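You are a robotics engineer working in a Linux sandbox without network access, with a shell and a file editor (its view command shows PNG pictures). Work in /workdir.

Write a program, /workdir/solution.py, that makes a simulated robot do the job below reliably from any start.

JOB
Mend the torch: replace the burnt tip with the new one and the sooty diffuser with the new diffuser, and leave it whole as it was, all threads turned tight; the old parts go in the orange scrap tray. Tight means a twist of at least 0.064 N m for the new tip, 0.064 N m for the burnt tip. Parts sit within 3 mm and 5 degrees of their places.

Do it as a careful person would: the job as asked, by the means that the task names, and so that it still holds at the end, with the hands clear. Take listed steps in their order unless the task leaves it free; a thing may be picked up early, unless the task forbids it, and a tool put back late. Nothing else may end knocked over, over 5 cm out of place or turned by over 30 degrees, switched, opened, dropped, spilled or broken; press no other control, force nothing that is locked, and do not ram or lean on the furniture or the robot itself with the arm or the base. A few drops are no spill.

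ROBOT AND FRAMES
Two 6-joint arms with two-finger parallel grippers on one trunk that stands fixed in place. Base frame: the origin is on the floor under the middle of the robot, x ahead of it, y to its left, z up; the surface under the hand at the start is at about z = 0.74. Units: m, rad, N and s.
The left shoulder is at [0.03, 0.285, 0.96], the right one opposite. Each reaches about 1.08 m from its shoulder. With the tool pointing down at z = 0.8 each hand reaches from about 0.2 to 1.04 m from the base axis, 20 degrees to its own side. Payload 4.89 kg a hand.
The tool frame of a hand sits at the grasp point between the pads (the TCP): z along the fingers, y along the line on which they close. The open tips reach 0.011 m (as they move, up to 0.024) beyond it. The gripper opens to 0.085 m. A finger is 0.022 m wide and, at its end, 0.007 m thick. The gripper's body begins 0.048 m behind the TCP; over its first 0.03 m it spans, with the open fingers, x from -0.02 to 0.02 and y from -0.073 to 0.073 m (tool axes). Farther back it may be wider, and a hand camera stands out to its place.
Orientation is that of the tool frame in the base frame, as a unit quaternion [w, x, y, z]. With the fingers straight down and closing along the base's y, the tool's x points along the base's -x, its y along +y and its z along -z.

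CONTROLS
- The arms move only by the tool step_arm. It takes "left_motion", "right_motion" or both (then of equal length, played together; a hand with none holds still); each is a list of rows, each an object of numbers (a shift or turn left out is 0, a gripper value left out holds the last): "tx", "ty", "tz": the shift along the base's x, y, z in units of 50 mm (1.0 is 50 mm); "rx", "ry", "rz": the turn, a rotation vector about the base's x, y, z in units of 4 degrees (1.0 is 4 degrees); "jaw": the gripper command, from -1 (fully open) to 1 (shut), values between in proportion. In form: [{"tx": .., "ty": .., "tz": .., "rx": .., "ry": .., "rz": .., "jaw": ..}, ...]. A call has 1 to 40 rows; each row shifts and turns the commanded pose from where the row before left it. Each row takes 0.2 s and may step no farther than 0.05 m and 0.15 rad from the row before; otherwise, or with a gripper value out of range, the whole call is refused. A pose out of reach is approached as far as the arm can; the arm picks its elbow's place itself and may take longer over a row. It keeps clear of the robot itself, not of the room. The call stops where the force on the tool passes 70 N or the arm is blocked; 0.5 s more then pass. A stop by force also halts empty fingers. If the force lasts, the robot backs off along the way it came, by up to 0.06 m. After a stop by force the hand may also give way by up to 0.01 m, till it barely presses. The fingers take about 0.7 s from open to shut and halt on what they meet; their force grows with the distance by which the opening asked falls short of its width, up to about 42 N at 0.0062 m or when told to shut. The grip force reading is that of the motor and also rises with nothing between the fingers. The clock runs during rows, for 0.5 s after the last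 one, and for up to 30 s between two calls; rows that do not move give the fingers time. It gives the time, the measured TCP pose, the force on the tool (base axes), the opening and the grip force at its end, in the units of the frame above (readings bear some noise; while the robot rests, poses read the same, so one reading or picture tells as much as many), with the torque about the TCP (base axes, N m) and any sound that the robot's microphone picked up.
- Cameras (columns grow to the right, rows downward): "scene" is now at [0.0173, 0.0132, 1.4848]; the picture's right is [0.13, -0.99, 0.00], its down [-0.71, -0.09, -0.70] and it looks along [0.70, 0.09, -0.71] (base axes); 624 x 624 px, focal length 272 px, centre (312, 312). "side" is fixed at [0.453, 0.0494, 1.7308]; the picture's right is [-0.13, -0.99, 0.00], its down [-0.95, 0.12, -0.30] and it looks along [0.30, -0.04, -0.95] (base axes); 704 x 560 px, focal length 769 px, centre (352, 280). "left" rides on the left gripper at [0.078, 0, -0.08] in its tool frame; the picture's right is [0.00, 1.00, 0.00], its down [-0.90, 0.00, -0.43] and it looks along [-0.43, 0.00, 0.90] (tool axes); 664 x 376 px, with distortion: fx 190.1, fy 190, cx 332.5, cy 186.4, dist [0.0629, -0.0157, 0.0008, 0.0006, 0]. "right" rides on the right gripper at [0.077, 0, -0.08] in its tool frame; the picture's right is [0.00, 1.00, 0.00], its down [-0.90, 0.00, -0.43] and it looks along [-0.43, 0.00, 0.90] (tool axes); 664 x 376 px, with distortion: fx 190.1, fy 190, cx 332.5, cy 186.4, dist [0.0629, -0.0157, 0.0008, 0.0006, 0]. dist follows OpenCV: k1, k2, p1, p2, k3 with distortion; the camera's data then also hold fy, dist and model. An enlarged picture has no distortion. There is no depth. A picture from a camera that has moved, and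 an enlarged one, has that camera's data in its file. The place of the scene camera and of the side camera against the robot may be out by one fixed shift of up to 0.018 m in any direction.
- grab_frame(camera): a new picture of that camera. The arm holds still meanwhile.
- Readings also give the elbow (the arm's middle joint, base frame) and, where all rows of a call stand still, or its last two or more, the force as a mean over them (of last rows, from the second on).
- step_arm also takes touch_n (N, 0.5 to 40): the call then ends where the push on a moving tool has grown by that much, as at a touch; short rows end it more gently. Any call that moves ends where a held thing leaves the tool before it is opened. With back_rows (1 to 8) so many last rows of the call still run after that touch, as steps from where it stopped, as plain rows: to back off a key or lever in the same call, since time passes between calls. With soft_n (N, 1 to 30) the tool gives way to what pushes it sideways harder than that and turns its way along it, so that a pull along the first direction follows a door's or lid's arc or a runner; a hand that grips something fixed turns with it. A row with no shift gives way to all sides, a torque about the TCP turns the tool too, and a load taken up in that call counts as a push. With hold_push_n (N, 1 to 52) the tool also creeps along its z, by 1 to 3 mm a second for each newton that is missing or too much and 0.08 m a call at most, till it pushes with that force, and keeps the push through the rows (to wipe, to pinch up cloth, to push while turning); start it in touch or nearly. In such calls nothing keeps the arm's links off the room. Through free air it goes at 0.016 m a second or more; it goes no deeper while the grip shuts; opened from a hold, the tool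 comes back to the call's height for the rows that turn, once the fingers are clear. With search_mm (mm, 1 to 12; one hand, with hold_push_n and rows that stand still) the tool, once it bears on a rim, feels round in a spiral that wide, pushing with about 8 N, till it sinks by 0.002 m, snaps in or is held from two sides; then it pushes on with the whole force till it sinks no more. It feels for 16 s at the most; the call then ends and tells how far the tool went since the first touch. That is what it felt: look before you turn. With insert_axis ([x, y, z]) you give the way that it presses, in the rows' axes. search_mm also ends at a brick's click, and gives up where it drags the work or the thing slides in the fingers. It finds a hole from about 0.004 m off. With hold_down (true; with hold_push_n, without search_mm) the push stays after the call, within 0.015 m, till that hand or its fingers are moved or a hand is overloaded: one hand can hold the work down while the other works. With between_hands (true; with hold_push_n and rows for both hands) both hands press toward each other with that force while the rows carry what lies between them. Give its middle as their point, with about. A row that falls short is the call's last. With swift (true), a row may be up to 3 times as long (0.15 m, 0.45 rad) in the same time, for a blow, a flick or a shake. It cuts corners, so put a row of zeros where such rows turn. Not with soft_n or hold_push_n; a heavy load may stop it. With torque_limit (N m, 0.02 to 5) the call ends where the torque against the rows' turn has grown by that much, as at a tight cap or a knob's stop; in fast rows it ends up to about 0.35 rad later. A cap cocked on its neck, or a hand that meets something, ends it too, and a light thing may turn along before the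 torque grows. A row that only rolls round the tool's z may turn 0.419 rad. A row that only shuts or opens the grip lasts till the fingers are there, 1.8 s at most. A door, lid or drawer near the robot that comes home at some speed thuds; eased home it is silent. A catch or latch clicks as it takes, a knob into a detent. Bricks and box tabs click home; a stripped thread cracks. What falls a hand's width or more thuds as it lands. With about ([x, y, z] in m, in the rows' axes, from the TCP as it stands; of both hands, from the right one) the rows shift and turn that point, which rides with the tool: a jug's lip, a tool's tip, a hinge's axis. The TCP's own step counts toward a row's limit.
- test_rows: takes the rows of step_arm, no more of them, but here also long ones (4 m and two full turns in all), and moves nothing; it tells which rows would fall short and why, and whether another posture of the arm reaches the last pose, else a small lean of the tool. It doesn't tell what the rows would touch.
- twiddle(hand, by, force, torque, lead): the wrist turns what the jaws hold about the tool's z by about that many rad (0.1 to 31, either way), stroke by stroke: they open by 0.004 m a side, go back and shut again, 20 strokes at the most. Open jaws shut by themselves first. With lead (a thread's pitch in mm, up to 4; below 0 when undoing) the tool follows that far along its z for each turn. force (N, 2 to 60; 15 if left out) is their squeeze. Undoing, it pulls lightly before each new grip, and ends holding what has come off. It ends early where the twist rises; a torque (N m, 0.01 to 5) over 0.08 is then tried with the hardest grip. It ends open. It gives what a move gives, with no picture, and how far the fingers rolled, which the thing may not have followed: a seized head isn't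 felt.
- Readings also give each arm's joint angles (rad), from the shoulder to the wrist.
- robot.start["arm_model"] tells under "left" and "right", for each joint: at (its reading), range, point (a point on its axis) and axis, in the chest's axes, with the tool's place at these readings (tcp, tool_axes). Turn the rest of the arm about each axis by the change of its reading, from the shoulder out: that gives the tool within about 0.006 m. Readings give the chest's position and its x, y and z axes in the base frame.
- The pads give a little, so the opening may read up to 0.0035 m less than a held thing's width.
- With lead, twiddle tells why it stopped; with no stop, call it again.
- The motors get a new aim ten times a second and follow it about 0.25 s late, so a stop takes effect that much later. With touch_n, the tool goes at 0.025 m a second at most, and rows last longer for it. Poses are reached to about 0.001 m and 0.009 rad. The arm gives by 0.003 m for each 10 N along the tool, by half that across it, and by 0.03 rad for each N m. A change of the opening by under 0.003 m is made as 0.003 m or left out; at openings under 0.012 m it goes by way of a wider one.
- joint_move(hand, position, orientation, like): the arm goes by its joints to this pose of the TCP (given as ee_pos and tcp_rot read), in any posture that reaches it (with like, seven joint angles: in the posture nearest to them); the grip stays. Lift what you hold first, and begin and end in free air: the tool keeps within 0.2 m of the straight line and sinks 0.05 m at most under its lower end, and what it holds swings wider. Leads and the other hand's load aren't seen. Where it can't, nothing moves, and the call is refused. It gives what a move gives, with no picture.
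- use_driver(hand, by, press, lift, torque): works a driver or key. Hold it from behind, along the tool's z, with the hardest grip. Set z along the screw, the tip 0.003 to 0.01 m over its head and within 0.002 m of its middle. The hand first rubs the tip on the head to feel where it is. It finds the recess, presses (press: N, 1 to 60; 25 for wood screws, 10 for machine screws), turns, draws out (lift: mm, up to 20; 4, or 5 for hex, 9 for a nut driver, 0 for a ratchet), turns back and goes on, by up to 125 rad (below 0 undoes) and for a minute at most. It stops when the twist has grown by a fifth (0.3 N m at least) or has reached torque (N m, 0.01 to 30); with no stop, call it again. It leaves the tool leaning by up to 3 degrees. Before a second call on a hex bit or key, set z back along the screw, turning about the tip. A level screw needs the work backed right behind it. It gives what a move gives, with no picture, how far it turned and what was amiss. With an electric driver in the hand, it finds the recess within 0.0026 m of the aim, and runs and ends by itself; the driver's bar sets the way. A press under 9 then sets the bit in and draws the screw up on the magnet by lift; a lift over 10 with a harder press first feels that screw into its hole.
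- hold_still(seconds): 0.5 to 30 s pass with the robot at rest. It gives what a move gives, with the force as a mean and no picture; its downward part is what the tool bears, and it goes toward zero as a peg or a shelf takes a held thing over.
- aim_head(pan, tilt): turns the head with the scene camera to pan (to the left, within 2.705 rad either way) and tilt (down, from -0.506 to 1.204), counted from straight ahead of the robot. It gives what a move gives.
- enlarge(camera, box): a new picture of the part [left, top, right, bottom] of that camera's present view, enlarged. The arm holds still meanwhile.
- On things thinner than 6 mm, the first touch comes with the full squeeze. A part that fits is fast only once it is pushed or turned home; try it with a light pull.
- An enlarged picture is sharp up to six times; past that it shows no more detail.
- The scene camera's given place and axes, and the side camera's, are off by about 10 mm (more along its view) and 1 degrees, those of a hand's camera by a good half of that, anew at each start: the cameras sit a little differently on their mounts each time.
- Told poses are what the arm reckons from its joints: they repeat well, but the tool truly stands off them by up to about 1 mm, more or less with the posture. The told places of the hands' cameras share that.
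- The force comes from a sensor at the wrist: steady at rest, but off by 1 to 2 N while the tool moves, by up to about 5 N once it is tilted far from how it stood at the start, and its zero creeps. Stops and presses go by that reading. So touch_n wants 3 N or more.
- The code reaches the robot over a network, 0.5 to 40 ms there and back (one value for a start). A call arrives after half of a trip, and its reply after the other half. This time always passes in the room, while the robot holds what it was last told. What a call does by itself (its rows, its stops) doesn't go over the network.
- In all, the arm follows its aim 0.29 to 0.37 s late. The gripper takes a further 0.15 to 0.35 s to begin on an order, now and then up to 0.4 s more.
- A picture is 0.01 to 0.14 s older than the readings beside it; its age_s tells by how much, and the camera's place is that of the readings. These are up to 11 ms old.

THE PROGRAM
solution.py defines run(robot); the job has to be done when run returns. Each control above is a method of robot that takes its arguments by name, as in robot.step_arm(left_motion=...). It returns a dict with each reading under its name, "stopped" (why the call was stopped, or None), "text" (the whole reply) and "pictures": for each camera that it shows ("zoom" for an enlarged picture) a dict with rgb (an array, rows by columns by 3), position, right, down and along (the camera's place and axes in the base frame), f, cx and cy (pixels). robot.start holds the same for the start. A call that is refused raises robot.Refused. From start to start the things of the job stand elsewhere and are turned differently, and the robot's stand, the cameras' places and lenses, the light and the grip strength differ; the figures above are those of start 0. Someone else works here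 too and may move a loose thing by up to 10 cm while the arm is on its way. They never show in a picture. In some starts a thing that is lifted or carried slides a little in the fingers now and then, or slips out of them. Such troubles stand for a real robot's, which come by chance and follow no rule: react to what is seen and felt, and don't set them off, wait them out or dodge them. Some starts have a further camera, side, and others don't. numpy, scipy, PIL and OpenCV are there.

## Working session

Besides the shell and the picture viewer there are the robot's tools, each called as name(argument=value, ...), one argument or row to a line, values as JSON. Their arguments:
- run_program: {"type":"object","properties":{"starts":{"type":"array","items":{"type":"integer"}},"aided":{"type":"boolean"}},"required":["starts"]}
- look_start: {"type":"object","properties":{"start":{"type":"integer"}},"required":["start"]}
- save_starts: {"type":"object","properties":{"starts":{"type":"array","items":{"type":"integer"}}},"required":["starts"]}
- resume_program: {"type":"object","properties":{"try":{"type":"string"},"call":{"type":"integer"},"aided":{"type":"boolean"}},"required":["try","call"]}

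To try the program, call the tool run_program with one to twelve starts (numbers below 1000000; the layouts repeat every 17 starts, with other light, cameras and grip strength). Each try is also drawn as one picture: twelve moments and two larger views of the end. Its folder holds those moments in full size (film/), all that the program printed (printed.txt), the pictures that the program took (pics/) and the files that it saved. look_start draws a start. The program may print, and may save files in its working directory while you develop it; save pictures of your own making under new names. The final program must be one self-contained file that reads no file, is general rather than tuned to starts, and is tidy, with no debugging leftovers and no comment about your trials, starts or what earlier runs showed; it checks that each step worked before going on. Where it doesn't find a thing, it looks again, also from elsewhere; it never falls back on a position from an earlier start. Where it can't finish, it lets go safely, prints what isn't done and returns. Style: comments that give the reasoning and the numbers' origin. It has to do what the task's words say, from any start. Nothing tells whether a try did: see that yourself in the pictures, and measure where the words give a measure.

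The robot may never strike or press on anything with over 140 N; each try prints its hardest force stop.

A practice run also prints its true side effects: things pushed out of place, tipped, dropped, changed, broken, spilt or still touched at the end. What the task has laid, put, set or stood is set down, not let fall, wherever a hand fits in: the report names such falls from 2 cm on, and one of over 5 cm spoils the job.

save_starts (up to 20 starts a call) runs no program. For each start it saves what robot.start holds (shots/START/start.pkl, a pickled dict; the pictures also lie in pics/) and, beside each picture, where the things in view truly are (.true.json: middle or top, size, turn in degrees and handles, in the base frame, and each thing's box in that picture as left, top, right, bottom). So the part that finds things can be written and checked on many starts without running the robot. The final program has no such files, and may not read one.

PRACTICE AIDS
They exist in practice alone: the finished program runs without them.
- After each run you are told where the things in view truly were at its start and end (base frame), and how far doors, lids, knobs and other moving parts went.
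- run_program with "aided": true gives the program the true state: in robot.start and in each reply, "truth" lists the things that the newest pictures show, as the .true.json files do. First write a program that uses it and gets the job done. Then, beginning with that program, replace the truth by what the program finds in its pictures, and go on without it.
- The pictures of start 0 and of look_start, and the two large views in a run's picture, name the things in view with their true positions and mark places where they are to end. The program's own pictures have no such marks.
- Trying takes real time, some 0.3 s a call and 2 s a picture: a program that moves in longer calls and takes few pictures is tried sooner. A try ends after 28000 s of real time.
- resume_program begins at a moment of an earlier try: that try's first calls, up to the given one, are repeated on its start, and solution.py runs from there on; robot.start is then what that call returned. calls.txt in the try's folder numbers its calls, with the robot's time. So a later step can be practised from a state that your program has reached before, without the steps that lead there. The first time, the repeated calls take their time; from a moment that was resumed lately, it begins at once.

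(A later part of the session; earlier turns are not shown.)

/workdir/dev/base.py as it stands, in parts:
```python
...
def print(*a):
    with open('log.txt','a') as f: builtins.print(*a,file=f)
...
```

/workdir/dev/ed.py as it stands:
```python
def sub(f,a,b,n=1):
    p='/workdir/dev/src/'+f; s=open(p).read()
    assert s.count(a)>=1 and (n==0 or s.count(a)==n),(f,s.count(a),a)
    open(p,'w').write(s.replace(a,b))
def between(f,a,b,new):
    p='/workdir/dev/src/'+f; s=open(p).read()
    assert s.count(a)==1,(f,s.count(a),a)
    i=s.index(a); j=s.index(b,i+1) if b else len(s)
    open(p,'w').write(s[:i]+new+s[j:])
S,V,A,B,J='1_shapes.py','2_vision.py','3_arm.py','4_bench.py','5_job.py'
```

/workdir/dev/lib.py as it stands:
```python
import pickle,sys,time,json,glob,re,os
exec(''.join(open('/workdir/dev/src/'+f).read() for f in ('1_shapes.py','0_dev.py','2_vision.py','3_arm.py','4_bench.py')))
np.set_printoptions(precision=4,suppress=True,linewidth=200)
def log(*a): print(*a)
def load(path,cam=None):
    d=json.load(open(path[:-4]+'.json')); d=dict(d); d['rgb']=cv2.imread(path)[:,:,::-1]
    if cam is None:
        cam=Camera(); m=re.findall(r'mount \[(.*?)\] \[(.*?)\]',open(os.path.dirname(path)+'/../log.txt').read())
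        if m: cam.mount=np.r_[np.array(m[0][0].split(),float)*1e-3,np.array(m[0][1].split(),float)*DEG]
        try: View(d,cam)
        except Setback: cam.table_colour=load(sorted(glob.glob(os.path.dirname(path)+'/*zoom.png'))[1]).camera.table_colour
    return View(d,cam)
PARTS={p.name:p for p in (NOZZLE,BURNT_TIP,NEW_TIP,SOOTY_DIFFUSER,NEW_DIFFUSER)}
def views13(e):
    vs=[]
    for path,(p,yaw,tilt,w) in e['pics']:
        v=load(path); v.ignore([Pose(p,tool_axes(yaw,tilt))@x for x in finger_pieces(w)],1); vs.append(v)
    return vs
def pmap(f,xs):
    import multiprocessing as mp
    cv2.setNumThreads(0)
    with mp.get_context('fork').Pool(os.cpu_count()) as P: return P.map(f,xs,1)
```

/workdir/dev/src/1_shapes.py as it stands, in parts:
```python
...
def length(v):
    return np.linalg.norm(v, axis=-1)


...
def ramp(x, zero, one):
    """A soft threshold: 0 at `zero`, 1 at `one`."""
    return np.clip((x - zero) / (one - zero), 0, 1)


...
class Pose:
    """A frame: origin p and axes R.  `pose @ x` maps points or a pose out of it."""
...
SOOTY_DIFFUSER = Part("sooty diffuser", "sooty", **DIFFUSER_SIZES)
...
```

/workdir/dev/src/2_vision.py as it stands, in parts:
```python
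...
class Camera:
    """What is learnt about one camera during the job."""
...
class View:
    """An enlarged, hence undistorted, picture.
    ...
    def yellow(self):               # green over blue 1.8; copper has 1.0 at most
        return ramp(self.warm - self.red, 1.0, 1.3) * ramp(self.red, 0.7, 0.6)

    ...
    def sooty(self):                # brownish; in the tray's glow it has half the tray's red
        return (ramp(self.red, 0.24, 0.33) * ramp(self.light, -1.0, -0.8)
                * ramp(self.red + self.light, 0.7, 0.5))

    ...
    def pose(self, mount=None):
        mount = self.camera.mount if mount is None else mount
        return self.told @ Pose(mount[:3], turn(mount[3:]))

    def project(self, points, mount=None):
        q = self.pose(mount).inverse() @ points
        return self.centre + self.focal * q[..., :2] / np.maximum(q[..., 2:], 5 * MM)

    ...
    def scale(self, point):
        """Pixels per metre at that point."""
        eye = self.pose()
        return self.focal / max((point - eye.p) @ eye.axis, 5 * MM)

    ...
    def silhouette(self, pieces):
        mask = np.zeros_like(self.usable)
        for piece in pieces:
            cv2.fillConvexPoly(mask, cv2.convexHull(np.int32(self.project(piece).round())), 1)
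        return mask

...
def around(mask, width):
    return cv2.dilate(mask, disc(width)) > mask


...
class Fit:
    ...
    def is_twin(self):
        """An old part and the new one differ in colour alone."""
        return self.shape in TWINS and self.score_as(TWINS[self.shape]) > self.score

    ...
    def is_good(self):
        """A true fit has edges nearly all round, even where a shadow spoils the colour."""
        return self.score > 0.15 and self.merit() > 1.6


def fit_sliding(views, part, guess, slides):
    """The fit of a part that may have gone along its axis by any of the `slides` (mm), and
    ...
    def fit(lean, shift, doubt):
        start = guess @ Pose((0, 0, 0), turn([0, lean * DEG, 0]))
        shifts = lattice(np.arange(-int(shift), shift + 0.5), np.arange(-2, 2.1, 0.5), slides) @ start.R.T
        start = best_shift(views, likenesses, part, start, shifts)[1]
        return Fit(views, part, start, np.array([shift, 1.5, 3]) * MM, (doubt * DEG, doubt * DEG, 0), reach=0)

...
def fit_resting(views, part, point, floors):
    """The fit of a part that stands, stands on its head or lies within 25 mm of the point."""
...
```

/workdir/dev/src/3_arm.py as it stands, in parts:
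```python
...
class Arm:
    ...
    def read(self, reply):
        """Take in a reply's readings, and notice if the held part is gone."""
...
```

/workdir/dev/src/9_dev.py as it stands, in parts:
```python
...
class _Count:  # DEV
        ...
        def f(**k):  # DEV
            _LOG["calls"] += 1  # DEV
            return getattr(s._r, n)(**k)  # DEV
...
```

View /tmp/b.png

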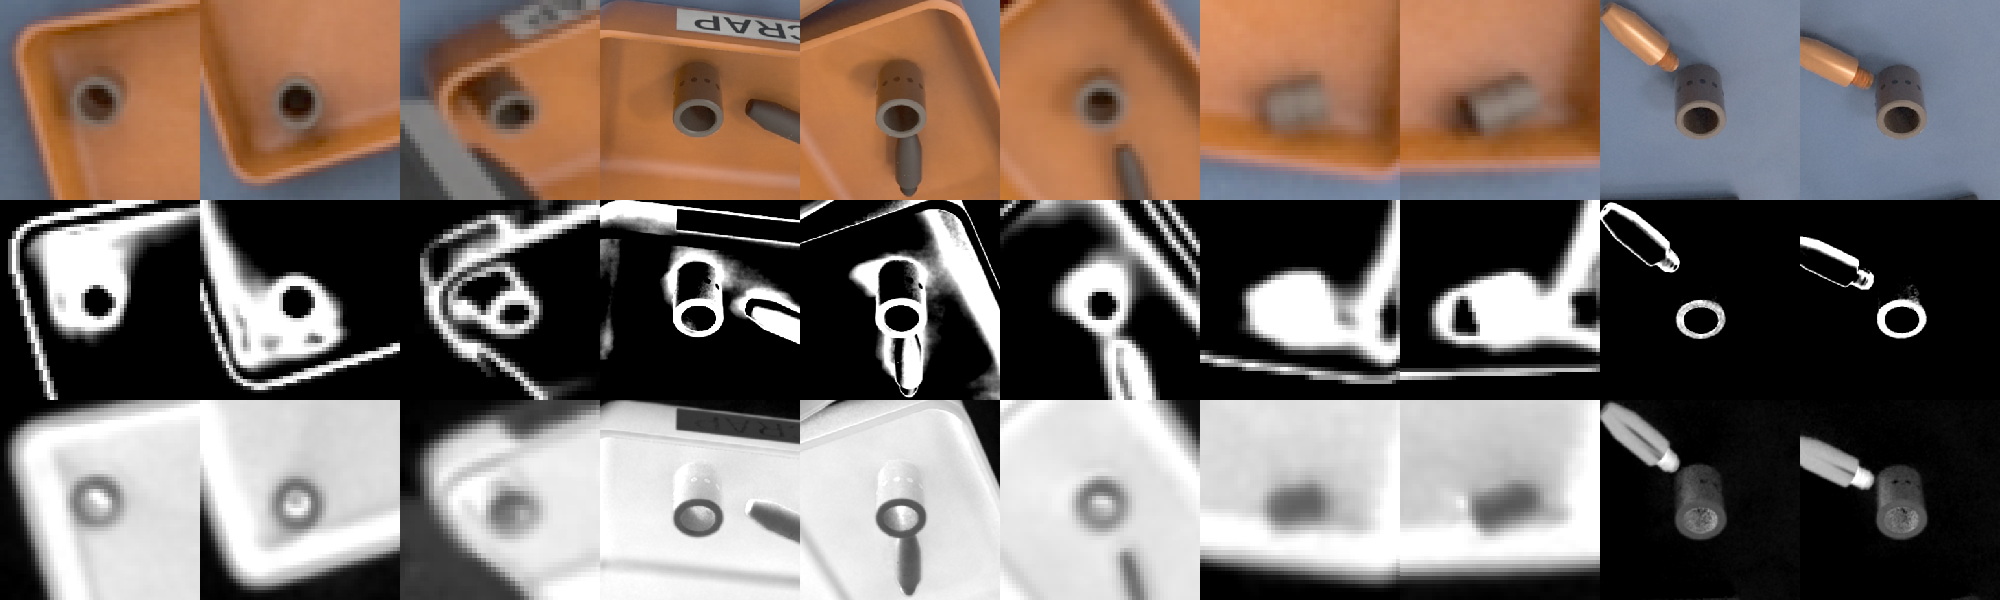

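```bash
cd /workdir/dev; cat > t13.py <<'E'
exec(open('/workdir/dev/lib.py').read())
def log(*a): pass
old=View.sooty
def new(self):
    top = ramp(self.red, 0.26, 0.33) * ramp(self.red, 0.8, 0.7) * ramp(self.light, 0.25, 0.05)
    side = ramp(self.light, -0.6, -0.85) * ramp(self.warm, 0.1, 0.25)
    return np.maximum(top, side)
def unpk(f):
    e=pickle.load(open(f,'rb')); cam=Camera(); cam.__dict__.update(e['cam']); vs=[]
    for pic,us in e['views']:
        v=View(dict(pic,rgb=cv2.imdecode(pic['rgb'],-1)),cam); v.usable=cv2.imdecode(us,-1); vs.append(v)
    return e,vs
def one(f):
    e,vs=unpk(f); r=[]
    for m in (old,new):
        View.sooty=m
        if e['tag']=='ontorch': fit=fit_sliding(vs,SOOTY_DIFFUSER,Pose(*e['guess']),range(-2,26))
        else: fit=fit_resting(vs,SOOTY_DIFFUSER,e['point'],e['floors'])
        d=length(fit.pose.p-e['truth']['centre'])*1e3 if e['truth'] else -1
        r.append('%.2f %.2f d%5.1f %s'%(fit.score,fit.sharp,d,'GOOD' if fit.is_good() and not fit.is_twin() else '    '))
    near=length(((e['point'] if 'point' in e else e['guess'][0])-e['truth']['centre'])[:2])*1e3 if e['truth'] else -1
    return '%-36s near %5.1f | %s | %s'%(f[14:],near,*r)
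if __name__=='__main__':
    F=[f for f in sorted(glob.glob('/workdir/runs/01[456]*/fit*_locate2.pkl')+glob.glob('/workdir/runs/01[456]*/fit*_ontorch.pkl')) if pickle.load(open(f,'rb'))['part']=='sooty diffuser']
    for l in pmap(one,F): print(l)
E
time python3 t13.py > /tmp/t13.txt; grep ontorch /tmp/t13.txt; grep -v ontorch /tmp/t13.txt | sort -k3 -n
```

```text
014_start114/fit37_ontorch.pkl       near   0.6 | 0.44 0.68 d  1.5 GOOD | 0.34 0.68 d  1.5 GOOD
014_start116/fit20_ontorch.pkl       near   1.1 | 0.45 0.68 d  2.3 GOOD | 0.28 0.67 d  2.3 GOOD
014_start117/fit20_ontorch.pkl       near   0.8 | 0.47 0.68 d  1.2 GOOD | 0.28 0.67 d  1.1 GOOD
014_start118/fit26_ontorch.pkl       near   0.6 | 0.44 0.67 d  1.2 GOOD | 0.29 0.63 d  1.2     
014_start119/fit20_ontorch.pkl       near   1.2 | 0.40 0.66 d  1.6 GOOD | 0.31 0.63 d  1.7     
014_start120/fit24_ontorch.pkl       near   1.6 | 0.54 0.70 d  2.3 GOOD | 0.37 0.68 d  2.3 GOOD
014_start121/fit17_ontorch.pkl       near   1.5 | 0.53 0.68 d  1.6 GOOD | 0.40 0.68 d  1.6 GOOD
014_start122/fit18_ontorch.pkl       near   1.7 | 0.50 0.70 d  2.2 GOOD | 0.35 0.69 d  2.1 GOOD
014_start123/fit22_ontorch.pkl       near   0.8 | 0.48 0.66 d  1.9 GOOD | 0.31 0.65 d  1.9 GOOD
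014_start123/fit23_ontorch.pkl       near   0.8 | 0.47 0.65 d  1.5 GOOD | 0.31 0.63 d  1.5     
016_start116/fit19_ontorch.pkl       near   1.0 | 0.46 0.70 d  2.1 GOOD | 0.29 0.70 d  2.1 GOOD
016_start120/fit40_ontorch.pkl       near   1.5 | 0.59 0.68 d  2.1 GOOD | 0.39 0.68 d  2.1 GOOD
016_start121/fit16_ontorch.pkl       near   1.5 | 0.52 0.69 d  1.6 GOOD | 0.42 0.68 d  1.6 GOOD
016_start124/fit19_ontorch.pkl       near   1.2 | 0.49 0.67 d  1.7 GOOD | 0.32 0.68 d  1.7 GOOD
016_start125/fit17_ontorch.pkl       near   1.0 | 0.48 0.68 d  1.2 GOOD | 0.32 0.67 d  1.2 GOOD
016_start126/fit19_ontorch.pkl       near   1.4 | 0.46 0.72 d  1.4 GOOD | 0.34 0.71 d  1.4 GOOD
016_start127/fit21_ontorch.pkl       near   0.3 | 0.45 0.69 d  0.4 GOOD | 0.31 0.67 d  0.4 GOOD
016_start127/fit22_ontorch.pkl       near   0.3 | 0.45 0.70 d  0.5 GOOD | 0.31 0.69 d  0.5 GOOD
016_start128/fit19_ontorch.pkl       near   0.7 | 0.51 0.66 d  1.6 GOOD | 0.38 0.65 d  1.6 GOOD
016_start129/fit14_ontorch.pkl       near   0.9 | 0.59 0.71 d  1.3 GOOD | 0.40 0.70 d  1.3 GOOD
016_start130/fit17_ontorch.pkl       near   0.4 | 0.49 0.66 d  0.4 GOOD | 0.34 0.65 d  0.4 GOOD
016_start135/fit27_ontorch.pkl       near   1.1 | 0.37 0.70 d  1.6 GOOD | 0.19 0.70 d  1.6     
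014_start123/fit25_locate2.pkl       near   0.5 | 0.60 0.79 d  1.4 GOOD | 0.70 0.80 d  1.3 GOOD
016_start125/fit22_locate2.pkl       near   0.5 | 0.65 0.81 d  1.3 GOOD | 0.65 0.82 d  1.3 GOOD
016_start124/fit31_locate2.pkl       near   0.7 | 0.61 0.82 d  0.7 GOOD | 0.68 0.83 d  0.8 GOOD
016_start129/fit19_locate2.pkl       near   0.8 | 0.64 0.83 d  1.0 GOOD | 0.64 0.83 d  1.0 GOOD
014_start121/fit24_locate2.pkl       near   1.0 | 0.73 0.83 d  1.2 GOOD | 0.70 0.81 d  1.2 GOOD
016_start130/fit19_locate2.pkl       near   1.0 | 0.67 0.78 d  1.2 GOOD | 0.66 0.79 d  1.2 GOOD
016_start120/fit48_locate2.pkl       near   1.3 | 0.54 0.81 d  1.4 GOOD | 0.81 0.80 d  1.4 GOOD
014_start120/fit32_locate2.pkl       near   1.4 | 0.80 0.75 d  1.6 GOOD | 0.78 0.76 d  1.6 GOOD
016_start127/fit27_locate2.pkl       near   1.4 | 0.66 0.77 d  0.9 GOOD | 0.65 0.75 d  0.9 GOOD
014_start120/fit28_locate2.pkl       near   1.5 | 0.80 0.78 d  1.6 GOOD | 0.78 0.79 d  1.6 GOOD
016_start116/fit60_locate2.pkl       near   1.5 | 0.54 0.82 d  1.9 GOOD | 0.63 0.82 d  1.9 GOOD
016_start126/fit34_locate2.pkl       near   1.5 | 0.11 0.79 d  1.3      | 0.80 0.78 d  1.3 GOOD
014_start120/fit30_locate2.pkl       near   1.6 | 0.80 0.71 d  1.8 GOOD | 0.79 0.75 d  1.8 GOOD
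014_start120/fit34_locate2.pkl       near   1.6 | 0.80 0.76 d  1.5 GOOD | 0.79 0.78 d  1.5 GOOD
014_start118/fit40_locate2.pkl       near   1.8 | 0.28 0.81 d  0.6 GOOD | 0.83 0.79 d  0.6 GOOD
016_start135/fit38_locate2.pkl       near   1.9 | 0.44 0.83 d  1.8 GOOD | 0.76 0.82 d  1.7 GOOD
014_start118/fit37_locate2.pkl       near   2.0 | 0.52 0.81 d  1.0 GOOD | 0.73 0.81 d  1.0 GOOD
016_start126/fit31_locate2.pkl       near   2.2 | 0.55 0.82 d  1.4 GOOD | 0.76 0.82 d  1.3 GOOD
014_start117/fit22_locate2.pkl       near   2.4 | 0.78 0.79 d  0.9 GOOD | 0.82 0.74 d  0.9 GOOD
014_start117/fit25_locate2.pkl       near   2.6 | 0.68 0.72 d  0.6 GOOD | 0.77 0.71 d  0.6 GOOD
014_start120/fit26_locate2.pkl       near   2.6 | 0.81 0.74 d  1.6 GOOD | 0.79 0.76 d  1.6 GOOD
016_start129/fit16_locate2.pkl       near   2.9 | 0.66 0.82 d  1.4 GOOD | 0.62 0.81 d  1.4 GOOD
016_start135/fit35_locate2.pkl       near   2.9 | 0.47 0.83 d  1.8 GOOD | 0.76 0.83 d  1.8 GOOD
016_start120/fit45_locate2.pkl       near   3.0 | 0.82 0.78 d  1.5 GOOD | 0.82 0.79 d  1.5 GOOD
016_start126/fit38_locate2.pkl       near   3.1 | 0.11 0.82 d  1.2      | 0.81 0.81 d  1.2 GOOD
016_start126/fit50_locate2.pkl       near   3.3 | 0.11 0.78 d  1.3      | 0.80 0.78 d  1.3 GOOD
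014_start121/fit21_locate2.pkl       near   3.9 | 0.60 0.69 d  0.9 GOOD | 0.62 0.69 d  0.8 GOOD
016_start125/fit19_locate2.pkl       near   4.8 | 0.74 0.82 d  1.3 GOOD | 0.68 0.82 d  1.3 GOOD
014_start119/fit24_locate2.pkl       near   6.7 | 0.52 0.82 d  1.4 GOOD | 0.76 0.82 d  1.4 GOOD
016_start126/fit26_locate2.pkl       near   7.0 | 0.79 0.76 d  1.9 GOOD | 0.83 0.72 d  1.9 GOOD
016_start127/fit24_locate2.pkl       near   7.0 | 0.26 0.78 d  1.1 GOOD | 0.61 0.79 d  1.1 GOOD
016_start116/fit58_locate2.pkl       near   9.9 | 0.53 0.80 d  1.9 GOOD | 0.60 0.79 d  1.9 GOOD
014_start122/fit20_locate2.pkl       near  10.3 | 0.52 0.78 d  1.6 GOOD | 0.72 0.79 d  1.7 GOOD
014_start114/fit41_locate2.pkl       near  12.2 | 0.47 0.76 d  1.2 GOOD | 0.65 0.77 d  1.2 GOOD
016_start124/fit28_locate2.pkl       near  20.0 | 0.16 0.83 d  1.2 GOOD | 0.63 0.86 d  1.2 GOOD
016_start126/fit55_locate2.pkl       near  20.3 | 0.44 0.77 d  1.4 GOOD | 0.75 0.77 d  1.3 GOOD
016_start126/fit43_locate2.pkl       near  20.5 | 0.01 0.82 d  1.3      | 0.70 0.82 d  1.3 GOOD
016_start124/fit23_locate2.pkl       near  22.5 | 0.12 0.85 d  1.1      | 0.62 0.85 d  1.1 GOOD
014_start116/fit34_locate2.pkl       near  28.5 | 0.52 0.86 d  1.7 GOOD | 0.77 0.83 d  1.7 GOOD
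016_start124/fit25_locate2.pkl       near  32.1 | 0.35 0.82 d  1.4 GOOD | 0.72 0.81 d  1.4 GOOD
014_start116/fit27_locate2.pkl       near  43.5 | 0.29 0.32 d 43.1      | 0.43 0.29 d 42.2     
016_start116/fit21_locate2.pkl       near  66.3 | 0.39 0.24 d 68.0      | 0.47 0.24 d 62.3     
016_start116/fit47_locate2.pkl       near  66.9 | 0.40 0.29 d 67.0      | 0.48 0.31 d 67.1     
016_start116/fit33_locate2.pkl       near  67.0 | 0.40 0.31 d 66.5      | 0.48 0.31 d 66.4     
016_start116/fit52_locate2.pkl       near  67.1 | 0.40 0.32 d 66.6      | 0.48 0.31 d 66.5     
016_start116/fit27_locate2.pkl       near  67.4 | 0.39 0.32 d 66.2      | 0.55 0.25 d 68.3     
016_start116/fit38_locate2.pkl       near  67.5 | 0.41 0.30 d 66.7      | 0.47 0.29 d 66.7     
016_start116/fit45_locate2.pkl       near 151.5 | 0.26 0.42 d126.1      | 0.25 0.42 d125.9     
014_start114/fit39_locate2.pkl       near 151.8 | 0.40 0.20 d137.9      | 0.39 0.20 d139.5     
016_start120/fit42_locate2.pkl       near 153.5 | 0.22 0.46 d153.9      | 0.26 0.46 d153.3     
014_start118/fit31_locate2.pkl       near 155.0 | 0.12 0.35 d144.9      | 0.22 0.35 d150.3     
014_start118/fit28_locate2.pkl       near 180.0 | 0.38 0.24 d164.2      | 0.32 0.24 d164.2     
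014_start118/fit33_locate2.pkl       near 187.7 | 0.34 0.27 d163.9      | 0.26 0.22 d161.1     
016_start135/fit33_locate2.pkl       near 191.7 | 0.06 0.33 d202.2      | 0.30 0.23 d167.9     
016_start128/fit84_locate2.pkl       near 220.5 | 0.20 0.35 d209.5      | 0.29 0.35 d206.9     
016_start128/fit122_locate2.pkl      near 221.7 | 0.20 0.38 d207.0      | 0.30 0.34 d206.8     
016_start128/fit93_locate2.pkl       near 223.1 | 0.21 0.33 d209.8      | 0.30 0.35 d207.6     
016_start128/fit77_locate2.pkl       near 223.6 | 0.23 0.33 d210.0      | 0.34 0.37 d210.2     
016_start128/fit39_locate2.pkl       near 223.7 | 0.18 0.33 d207.4      | 0.30 0.37 d210.3     
016_start128/fit63_locate2.pkl       near 224.4 | 0.16 0.32 d203.7      | 0.31 0.34 d207.0     
016_start128/fit47_locate2.pkl       near 225.6 | 0.20 0.38 d206.9      | 0.31 0.35 d208.2     
016_start128/fit108_locate2.pkl      near 244.1 | 0.22 0.29 d241.2      | 0.34 0.33 d234.7     
016_start128/fit106_locate2.pkl      near 247.9 | 0.00 0.38 d246.3      | 0.36 0.31 d234.9     
016_start128/fit34_locate2.pkl       near 261.2 | 0.00 0.37 d246.1      | 0.29 0.30 d242.8     
016_start128/fit31_locate2.pkl       near 261.6 | 0.00 0.37 d245.8      | 0.00 0.37 d245.8     
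014_start121/fit19_locate2.pkl       near 272.4 | 0.40 0.19 d250.6      | 0.36 0.20 d250.5     
016_start116/fit50_locate2.pkl       near 284.0 | 0.37 0.19 d295.6      | 0.36 0.18 d295.6     
016_start116/fit42_locate2.pkl       near 291.4 | 0.40 0.19 d283.4      | 0.41 0.21 d283.6     
016_start116/fit24_locate2.pkl       near 304.1 | 0.43 0.18 d283.5      | 0.42 0.18 d283.5     
014_start116/fit30_locate2.pkl       near 310.0 | 0.43 0.19 d301.3      | 0.43 0.18 d301.3     
014_start119/fit22_locate2.pkl       near 311.9 | 0.43 0.26 d296.3      | 0.37 0.24 d293.7     
016_start128/fit88_locate2.pkl       near 423.4 | 0.29 0.17 d430.7      | 0.32 0.15 d414.1     
016_start128/fit56_locate2.pkl       near 425.1 | 0.40 0.21 d413.7      | 0.38 0.21 d413.7     
016_start128/fit21_locate2.pkl       near 429.5 | 0.44 0.18 d416.6      | 0.40 0.20 d418.4     
016_start128/fit66_locate2.pkl       near 429.8 | 0.34 0.22 d420.3      | 0.45 0.19 d414.1     
016_start128/fit96_locate2.pkl       near 429.9 | 0.44 0.20 d416.4      | 0.40 0.19 d417.4     
016_start128/fit37_locate2.pkl       near 430.0 | 0.47 0.19 d414.2      | 0.37 0.19 d412.5     
016_start128/fit80_locate2.pkl       near 430.0 | 0.40 0.19 d417.9      | 0.34 0.23 d420.4     
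016_start121/fit45_locate2.pkl       near 953.2 | 0.39 0.20 d1216.6      | 0.34 0.20 d1216.5     
016_start121/fit133_locate2.pkl      near 960.4 | 0.39 0.18 d1214.7      | 0.37 0.18 d1214.9     
016_start121/fit40_locate2.pkl       near 960.6 | 0.40 0.18 d1214.7      | 0.36 0.19 d1214.8     
016_start121/fit140_locate2.pkl      near 965.8 | 0.28 0.27 d1224.3      | 0.36 0.26 d1224.5     
016_start121/fit145_locate2.pkl      near 968.2 | 0.30 0.39 d1224.3      | 0.35 0.41 d1221.5     
016_start121/fit72_locate2.pkl       near 969.0 | 0.30 0.32 d1223.9      | 0.34 0.34 d1221.5     
016_start121/fit82_locate2.pkl       near 987.8 | 0.22 0.35 d1240.0      | 0.30 0.34 d1240.0     
016_start121/fit34_locate2.pkl       near 989.0 | 0.24 0.40 d1238.6      | 0.28 0.41 d1240.1     
016_start121/fit79_locate2.pkl       near 1027.3 | 0.27 0.22 d1282.1      | 0.06 0.30 d1283.2     
016_start121/fit76_locate2.pkl       near 1031.5 | 0.17 0.19 d1283.5      | 0.30 0.21 d1283.5     
real	0m35.089s
user	1m6.373s
sys	0m1.760s
```

```bash
cd /workdir/dev; cat > t14.py <<'E'
exec(open('/workdir/dev/t13.py').read().split("if __name__")[0])
ims=[]
for f in ('016_start135/fit27','014_start118/fit26','016_start121/fit16','014_start116/fit20'):
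    e,vs=unpk('/workdir/runs/%s_ontorch.pkl'%f)
    for v in vs:
        c=v.project(e['p']); h=int(.025*v.scale(e['p']))
        def crop(im): return cv2.resize(cv2.getRectSubPix(np.ascontiguousarray(im),(2*h,2*h),tuple(c)),(220,220),interpolation=cv2.INTER_NEAREST)
        g=lambda x:cv2.cvtColor(np.uint8(np.clip(x,0,1)*255),cv2.COLOR_GRAY2BGR)
        m=v.silhouette([Pose(e['p'])@x for x in SOOTY_DIFFUSER.pieces])>0
        print(f,*[np.percentile(x[m],(20,50,80)).round(2) for x in (v.red,v.warm,v.light)],'| around',*[np.percentile(x[around(np.uint8(m),8)],(10,50,90)).round(2) for x in (v.red,v.warm,v.light)])
        ims.append(np.vstack([crop(np.uint8(255*(v.picture['rgb'][:,:,::-1]/255)**.6)),crop(g(old(v))),crop(g(new(v))),crop(g(v.red))]))
cv2.imwrite('/tmp/b.png',np.hstack(ims))
E
python3 t14.py
```

```text
016_start135/fit27 [0.21 0.28 0.36] [0.39 0.61 1.17] [-0.81 -0.46 -0.1 ] | around [0.1  0.19 0.37] [0.22 0.56 2.5 ] [-1.26 -0.37  0.08]
016_start135/fit27 [0.3  0.36 0.42] [0.57 0.77 1.31] [-0.59 -0.3  -0.06] | around [-0.    0.08  0.25] [0.   0.15 0.56] [-1.03 -0.19  0.01]
014_start118/fit26 [0.23 0.3  0.38] [0.43 0.65 1.2 ] [-0.85 -0.47 -0.12] | around [0.12 0.2  0.38] [0.24 0.57 2.53] [-1.26 -0.34  0.09]
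014_start118/fit26 [0.31 0.37 0.44] [0.58 0.78 1.32] [-0.55 -0.26 -0.05] | around [0.   0.12 0.26] [0.01 0.24 0.59] [-1.03 -0.35 -0.  ]
016_start121/fit16 [0.23 0.32 0.4 ] [0.38 0.68 1.24] [-0.89 -0.56 -0.12] | around [0.11 0.21 0.4 ] [0.24 0.61 3.06] [-1.33 -0.47  0.21]
016_start121/fit16 [0.34 0.39 0.45] [0.62 0.81 1.36] [-0.66 -0.38 -0.12] | around [-0.01  0.05  0.28] [-0.01  0.09  0.58] [-1.11 -0.09  0.04]
014_start116/fit20 [0.22 0.3  0.38] [0.4  0.65 1.2 ] [-0.84 -0.48 -0.09] | around [0.12 0.2  0.38] [0.25 0.59 2.78] [-1.21 -0.36  0.12]
014_start116/fit20 [0.34 0.38 0.44] [0.62 0.8  1.34] [-0.55 -0.26 -0.03] | around [-0.01  0.05  0.27] [-0.02  0.08  0.6 ] [-0.98 -0.03  0.09]
```

View /tmp/b.png

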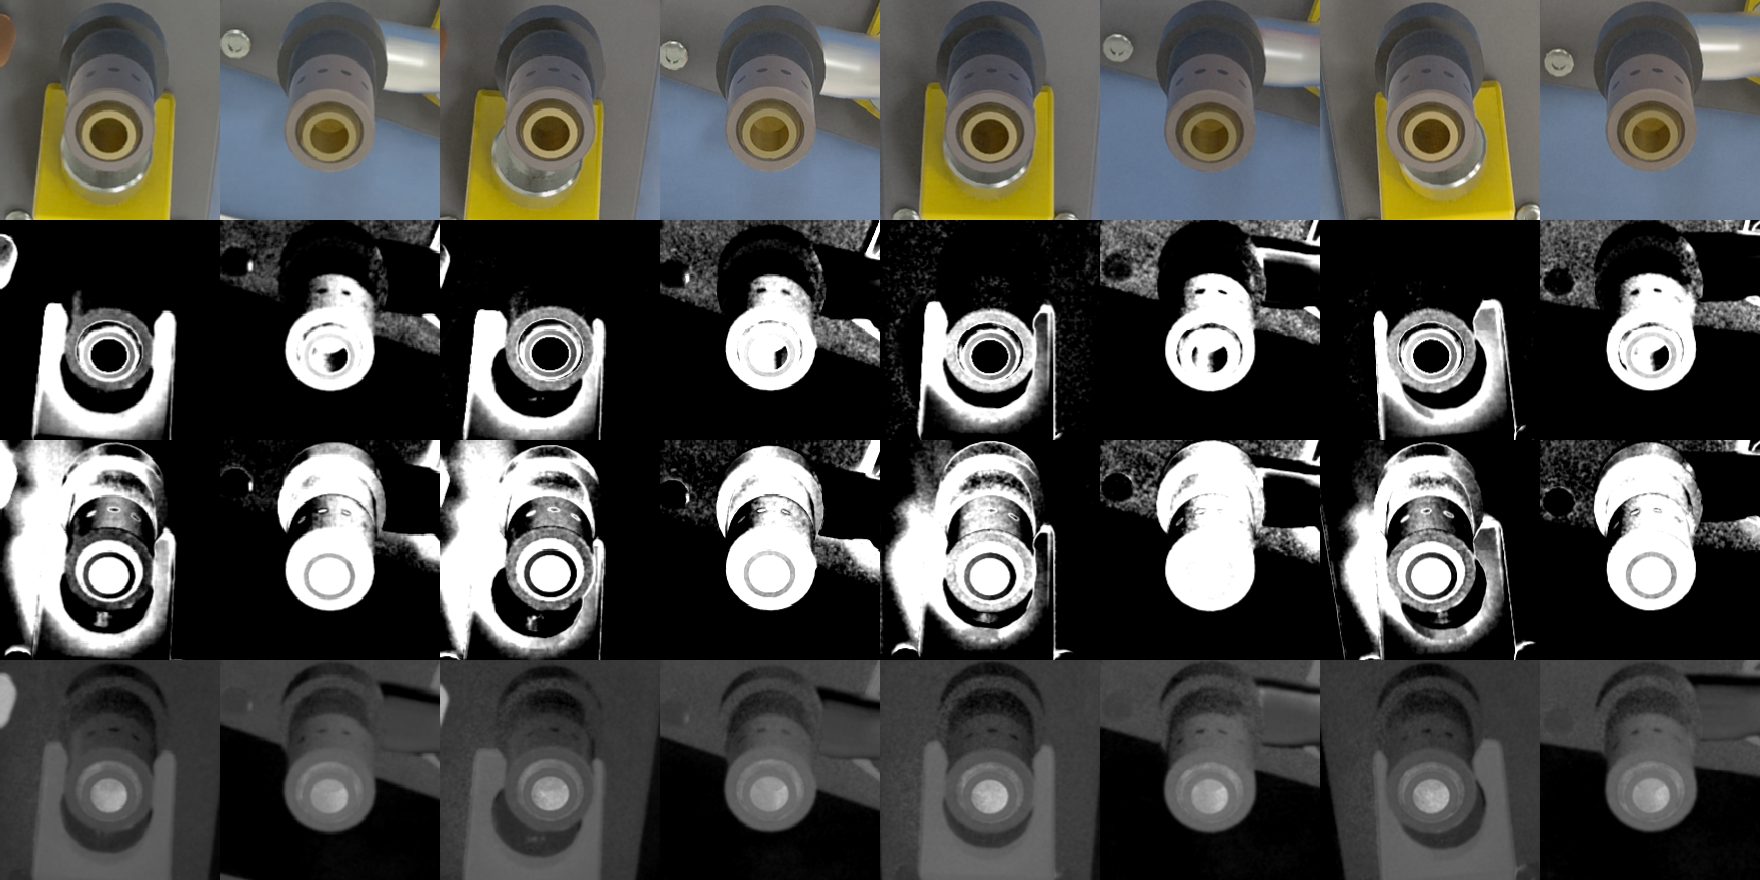

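```bash
cd /workdir/dev; python3 - <<'E'
s=open('t13.py').read()
i=s.index('def new'); j=s.index('def unpk')
s=s[:i]+'''def new(self):
    brown = ramp(self.red - 0.1 * self.light, 0.27, 0.34) * ramp(self.light, 0.25, 0.05)
    return brown * np.maximum(ramp(self.red, 0.8, 0.7), ramp(self.light, -0.6, -0.85)) * (1 - self.yellow())
'''+s[j:]
open('t13.py','w').write(s)
E
python3 t13.py > /tmp/t13.txt; grep ontorch /tmp/t13.txt; grep -v ontorch /tmp/t13.txt | sort -k3 -n | head -48;  grep -v ontorch /tmp/t13.txt | sort -k3 -n | tail -n +49 | grep -c GOOD
```

```text
014_start114/fit37_ontorch.pkl       near   0.6 | 0.44 0.68 d  1.5 GOOD | 0.56 0.68 d  1.6 GOOD
014_start116/fit20_ontorch.pkl       near   1.1 | 0.45 0.68 d  2.3 GOOD | 0.54 0.68 d  2.3 GOOD
014_start117/fit20_ontorch.pkl       near   0.8 | 0.47 0.68 d  1.2 GOOD | 0.54 0.68 d  1.2 GOOD
014_start118/fit26_ontorch.pkl       near   0.6 | 0.44 0.67 d  1.2 GOOD | 0.52 0.66 d  1.2 GOOD
014_start119/fit20_ontorch.pkl       near   1.2 | 0.40 0.66 d  1.6 GOOD | 0.51 0.65 d  1.6 GOOD
014_start120/fit24_ontorch.pkl       near   1.6 | 0.54 0.70 d  2.3 GOOD | 0.64 0.69 d  2.3 GOOD
014_start121/fit17_ontorch.pkl       near   1.5 | 0.53 0.68 d  1.6 GOOD | 0.61 0.68 d  1.6 GOOD
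014_start122/fit18_ontorch.pkl       near   1.7 | 0.50 0.70 d  2.2 GOOD | 0.58 0.70 d  2.3 GOOD
014_start123/fit22_ontorch.pkl       near   0.8 | 0.48 0.66 d  1.9 GOOD | 0.53 0.66 d  1.9 GOOD
014_start123/fit23_ontorch.pkl       near   0.8 | 0.47 0.65 d  1.5 GOOD | 0.50 0.64 d  1.6 GOOD
016_start116/fit19_ontorch.pkl       near   1.0 | 0.46 0.70 d  2.1 GOOD | 0.55 0.70 d  2.1 GOOD
016_start120/fit40_ontorch.pkl       near   1.5 | 0.59 0.68 d  2.1 GOOD | 0.63 0.69 d  2.1 GOOD
016_start121/fit16_ontorch.pkl       near   1.5 | 0.52 0.69 d  1.6 GOOD | 0.62 0.69 d  1.6 GOOD
016_start124/fit19_ontorch.pkl       near   1.2 | 0.49 0.67 d  1.7 GOOD | 0.52 0.68 d  1.7 GOOD
016_start125/fit17_ontorch.pkl       near   1.0 | 0.48 0.68 d  1.2 GOOD | 0.58 0.67 d  1.2 GOOD
016_start126/fit19_ontorch.pkl       near   1.4 | 0.46 0.72 d  1.4 GOOD | 0.57 0.72 d  1.4 GOOD
016_start127/fit21_ontorch.pkl       near   0.3 | 0.45 0.69 d  0.4 GOOD | 0.55 0.68 d  0.4 GOOD
016_start127/fit22_ontorch.pkl       near   0.3 | 0.45 0.70 d  0.5 GOOD | 0.51 0.71 d  0.5 GOOD
016_start128/fit19_ontorch.pkl       near   0.7 | 0.51 0.66 d  1.6 GOOD | 0.52 0.66 d  1.6 GOOD
016_start129/fit14_ontorch.pkl       near   0.9 | 0.59 0.71 d  1.3 GOOD | 0.60 0.70 d  1.3 GOOD
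016_start130/fit17_ontorch.pkl       near   0.4 | 0.49 0.66 d  0.4 GOOD | 0.56 0.67 d  0.4 GOOD
016_start135/fit27_ontorch.pkl       near   1.1 | 0.37 0.70 d  1.6 GOOD | 0.47 0.70 d  1.6 GOOD
014_start123/fit25_locate2.pkl       near   0.5 | 0.60 0.79 d  1.4 GOOD | 0.68 0.80 d  1.3 GOOD
016_start125/fit22_locate2.pkl       near   0.5 | 0.65 0.81 d  1.3 GOOD | 0.65 0.82 d  1.3 GOOD
016_start124/fit31_locate2.pkl       near   0.7 | 0.61 0.82 d  0.7 GOOD | 0.67 0.83 d  0.8 GOOD
016_start129/fit19_locate2.pkl       near   0.8 | 0.64 0.83 d  1.0 GOOD | 0.63 0.83 d  1.0 GOOD
014_start121/fit24_locate2.pkl       near   1.0 | 0.73 0.83 d  1.2 GOOD | 0.67 0.81 d  1.0 GOOD
016_start130/fit19_locate2.pkl       near   1.0 | 0.67 0.78 d  1.2 GOOD | 0.66 0.79 d  1.2 GOOD
016_start120/fit48_locate2.pkl       near   1.3 | 0.54 0.81 d  1.4 GOOD | 0.81 0.80 d  1.4 GOOD
014_start120/fit32_locate2.pkl       near   1.4 | 0.80 0.75 d  1.6 GOOD | 0.81 0.74 d  1.6 GOOD
016_start127/fit27_locate2.pkl       near   1.4 | 0.66 0.77 d  0.9 GOOD | 0.63 0.75 d  0.9 GOOD
014_start120/fit28_locate2.pkl       near   1.5 | 0.80 0.78 d  1.6 GOOD | 0.82 0.78 d  1.6 GOOD
016_start116/fit60_locate2.pkl       near   1.5 | 0.54 0.82 d  1.9 GOOD | 0.63 0.82 d  1.9 GOOD
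016_start126/fit34_locate2.pkl       near   1.5 | 0.11 0.79 d  1.3      | 0.80 0.78 d  1.3 GOOD
014_start120/fit30_locate2.pkl       near   1.6 | 0.80 0.71 d  1.8 GOOD | 0.82 0.73 d  1.8 GOOD
014_start120/fit34_locate2.pkl       near   1.6 | 0.80 0.76 d  1.5 GOOD | 0.82 0.77 d  1.5 GOOD
014_start118/fit40_locate2.pkl       near   1.8 | 0.28 0.81 d  0.6 GOOD | 0.82 0.79 d  0.6 GOOD
016_start135/fit38_locate2.pkl       near   1.9 | 0.44 0.83 d  1.8 GOOD | 0.76 0.82 d  1.7 GOOD
014_start118/fit37_locate2.pkl       near   2.0 | 0.52 0.81 d  1.0 GOOD | 0.73 0.81 d  1.0 GOOD
016_start126/fit31_locate2.pkl       near   2.2 | 0.55 0.82 d  1.4 GOOD | 0.75 0.82 d  1.3 GOOD
014_start117/fit22_locate2.pkl       near   2.4 | 0.78 0.79 d  0.9 GOOD | 0.84 0.79 d  1.0 GOOD
014_start117/fit25_locate2.pkl       near   2.6 | 0.68 0.72 d  0.6 GOOD | 0.78 0.71 d  0.6 GOOD
014_start120/fit26_locate2.pkl       near   2.6 | 0.81 0.74 d  1.6 GOOD | 0.82 0.75 d  1.6 GOOD
016_start129/fit16_locate2.pkl       near   2.9 | 0.66 0.82 d  1.4 GOOD | 0.60 0.81 d  1.4 GOOD
016_start135/fit35_locate2.pkl       near   2.9 | 0.47 0.83 d  1.8 GOOD | 0.71 0.83 d  1.8 GOOD
016_start120/fit45_locate2.pkl       near   3.0 | 0.82 0.78 d  1.5 GOOD | 0.82 0.79 d  1.5 GOOD
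016_start126/fit38_locate2.pkl       near   3.1 | 0.11 0.82 d  1.2      | 0.81 0.81 d  1.2 GOOD
016_start126/fit50_locate2.pkl       near   3.3 | 0.11 0.78 d  1.3      | 0.80 0.78 d  1.3 GOOD
014_start121/fit21_locate2.pkl       near   3.9 | 0.60 0.69 d  0.9 GOOD | 0.60 0.70 d  0.9 GOOD
016_start125/fit19_locate2.pkl       near   4.8 | 0.74 0.82 d  1.3 GOOD | 0.68 0.82 d  1.3 GOOD
014_start119/fit24_locate2.pkl       near   6.7 | 0.52 0.82 d  1.4 GOOD | 0.74 0.82 d  1.4 GOOD
016_start126/fit26_locate2.pkl       near   7.0 | 0.79 0.76 d  1.9 GOOD | 0.86 0.74 d  1.9 GOOD
016_start127/fit24_locate2.pkl       near   7.0 | 0.26 0.78 d  1.1 GOOD | 0.62 0.80 d  1.1 GOOD
016_start116/fit58_locate2.pkl       near   9.9 | 0.53 0.80 d  1.9 GOOD | 0.59 0.79 d  1.9 GOOD
014_start122/fit20_locate2.pkl       near  10.3 | 0.52 0.78 d  1.6 GOOD | 0.72 0.79 d  1.7 GOOD
014_start114/fit41_locate2.pkl       near  12.2 | 0.47 0.76 d  1.2 GOOD | 0.64 0.77 d  1.2 GOOD
016_start124/fit28_locate2.pkl       near  20.0 | 0.16 0.83 d  1.2 GOOD | 0.56 0.86 d  1.2 GOOD
016_start126/fit55_locate2.pkl       near  20.3 | 0.44 0.77 d  1.4 GOOD | 0.75 0.77 d  1.3 GOOD
016_start126/fit43_locate2.pkl       near  20.5 | 0.01 0.82 d  1.3      | 0.72 0.82 d  1.3 GOOD
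016_start124/fit23_locate2.pkl       near  22.5 | 0.12 0.85 d  1.1      | 0.53 0.86 d  1.1 GOOD
014_start116/fit34_locate2.pkl       near  28.5 | 0.52 0.86 d  1.7 GOOD | 0.77 0.83 d  1.7 GOOD
016_start124/fit25_locate2.pkl       near  32.1 | 0.35 0.82 d  1.4 GOOD | 0.68 0.81 d  1.4 GOOD
014_start116/fit27_locate2.pkl       near  43.5 | 0.29 0.32 d 43.1      | 0.43 0.32 d 43.0     
016_start116/fit21_locate2.pkl       near  66.3 | 0.39 0.24 d 68.0      | 0.47 0.24 d 62.3     
016_start116/fit47_locate2.pkl       near  66.9 | 0.40 0.29 d 67.0      | 0.49 0.31 d 67.1     
016_start116/fit33_locate2.pkl       near  67.0 | 0.40 0.31 d 66.5      | 0.48 0.31 d 66.4     
016_start116/fit52_locate2.pkl       near  67.1 | 0.40 0.32 d 66.6      | 0.48 0.31 d 66.4     
016_start116/fit27_locate2.pkl       near  67.4 | 0.39 0.32 d 66.2      | 0.55 0.26 d 68.4     
016_start116/fit38_locate2.pkl       near  67.5 | 0.41 0.30 d 66.7      | 0.48 0.29 d 66.7     
016_start116/fit45_locate2.pkl       near 151.5 | 0.26 0.42 d126.1      | 0.35 0.41 d125.7     
0
```

```bash
cd /workdir/dev; cat > e.py <<'E'
from ed import *
between(V,"    def sooty(self):","    def likeness",'''    def sooty(self):                # a dull brown; its sides catch the tray's glow, but are darker
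        brown = ramp(self.red - 0.1 * self.light, 0.27, 0.34) * ramp(self.light, 0.25, 0.05)
        not_tray = np.maximum(ramp(self.red, 0.8, 0.7), ramp(self.light, -0.6, -0.85))
        return brown * not_tray * (1 - self.yellow())

''')
E
python3 e.py; grep -n "SURVEY" -A1 ../runs/016_start116/log.txt | cut -c1-600; grep -n "sightings\|FIND\|TRAY" ../runs/016_start116/log.txt | cut -c1-200 | head -30
```

```text
24:[  62.7 #26] SURVEY {'torch': (array([ 0.783 , -0.1503,  0.7392]), 90), 'plate': (array([ 0.783 , -0.1503,  0.7392]), 90), 'leaflet': (array([ 0.8974, -0.1334,  0.74  ]), 6), 'nozzle': (array([ 0.783 , -0.1503,  0.8602]), 90), 'burnt tip': (array([ 0.783 , -0.1503,  0.8737]), 90), 'sooty diffuser': (array([ 0.783 , -0.1503,  0.8511]), 90), 'tray': (array([0.7234, 0.0838, 0.7392]), 127), 'block': (array([ 0.8231, -0.3509,  0.7392]), 90)}
25-[  62.7 #26] STEP find the new parts
26:[  62.7 #26] FIND new tip None
28:[  64.5 #28] sightings [array([ 0.7379, -0.2535,  0.7515])]
35:[  72.4 #32] FIND new diffuser None
37:[  75.9 #34] sightings [array([ 0.6954, -0.2865,  0.7465]), array([0.6741, 0.162 , 0.7465])]
68:[ 133.6 #60] FIND nozzle [ 0.6223 -0.1796  0.9487]
70:[ 136.5 #62] sightings [array([ 0.6534, -0.1592,  0.7632])]
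97:[ 311.9 #84] TRAY [0.7215 0.0843 0.7392] 127
98:[ 311.9 #84] FIND burnt tip [ 0.7631 -0.0714  0.9105]
100:[ 314.5 #86] sightings [array([ 0.7069, -0.1598,  0.7515]), array([0.7556, 0.0255, 0.7515]), array([ 0.819 , -0.1198,  0.7515]), array([ 0.7728, -0.1245,  0.7515])]
119:[ 359.1 #102] TRAY [0.7219 0.0842 0.7392] 127
129:[ 376.4 #111] TRAY [0.7213 0.0843 0.7392] 127
130:[ 376.4 #111] FIND burnt tip [0.7103 0.1006 0.7496]
156:[ 412.6 #132] TRAY [0.7216 0.084  0.7392] 127
157:[ 412.6 #132] FIND sooty diffuser [0.7225 0.0837 0.9386]
159:[ 414.0 #134] sightings [array([0.7082, 0.0997, 0.7465]), array([0.7941, 0.066 , 0.7465]), array([ 0.7403, -0.265 ,  0.7465])]
176:[ 440.6 #146] sightings [array([ 0.7343, -0.2459,  0.7465])]
181:[ 450.6 #150] sightings [array([0.7083, 0.1009, 0.7465]), array([ 0.7376, -0.2662,  0.7465])]
192:[ 470.8 #158] sightings [array([ 0.7456, -0.2532,  0.7465]), array([0.708 , 0.1005, 0.7465])]
194:[ 475.4 #160] sightings []
196:[ 479.2 #162] sightings [array([ 0.7476, -0.2373,  0.7465])]
201:[ 489.6 #166] sightings [array([ 0.7577, -0.2514,  0.7465]), array([ 0.7805, -0.1245,  0.7465])]
209:[ 503.7 #172] sightings []
211:[ 507.4 #174] sightings [array([0.7081, 0.1015, 0.7465]), array([ 0.7387, -0.273 ,  0.7465])]
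215:[ 513.6 #177] TRAY [0.7217 0.0837 0.7392] 127
216:[ 513.6 #177] FIND sooty diffuser [0.7225 0.0837 0.9386]
218:[ 515.0 #179] sightings [array([0.7079, 0.1002, 0.7465]), array([0.794 , 0.0667, 0.7465]), array([ 0.74  , -0.2645,  0.7465])]
232:[ 535.2 #189] sightings [array([ 0.7344, -0.2455,  0.7465])]
237:[ 546.4 #193] sightings [array([0.7084, 0.1011, 0.7465]), array([ 0.7376, -0.2655,  0.7465])]
248:[ 566.5 #201] sightings [array([ 0.7454, -0.2532,  0.7465]), array([0.7077, 0.101 , 0.7465])]
250:[ 571.1 #203] sightings []
```

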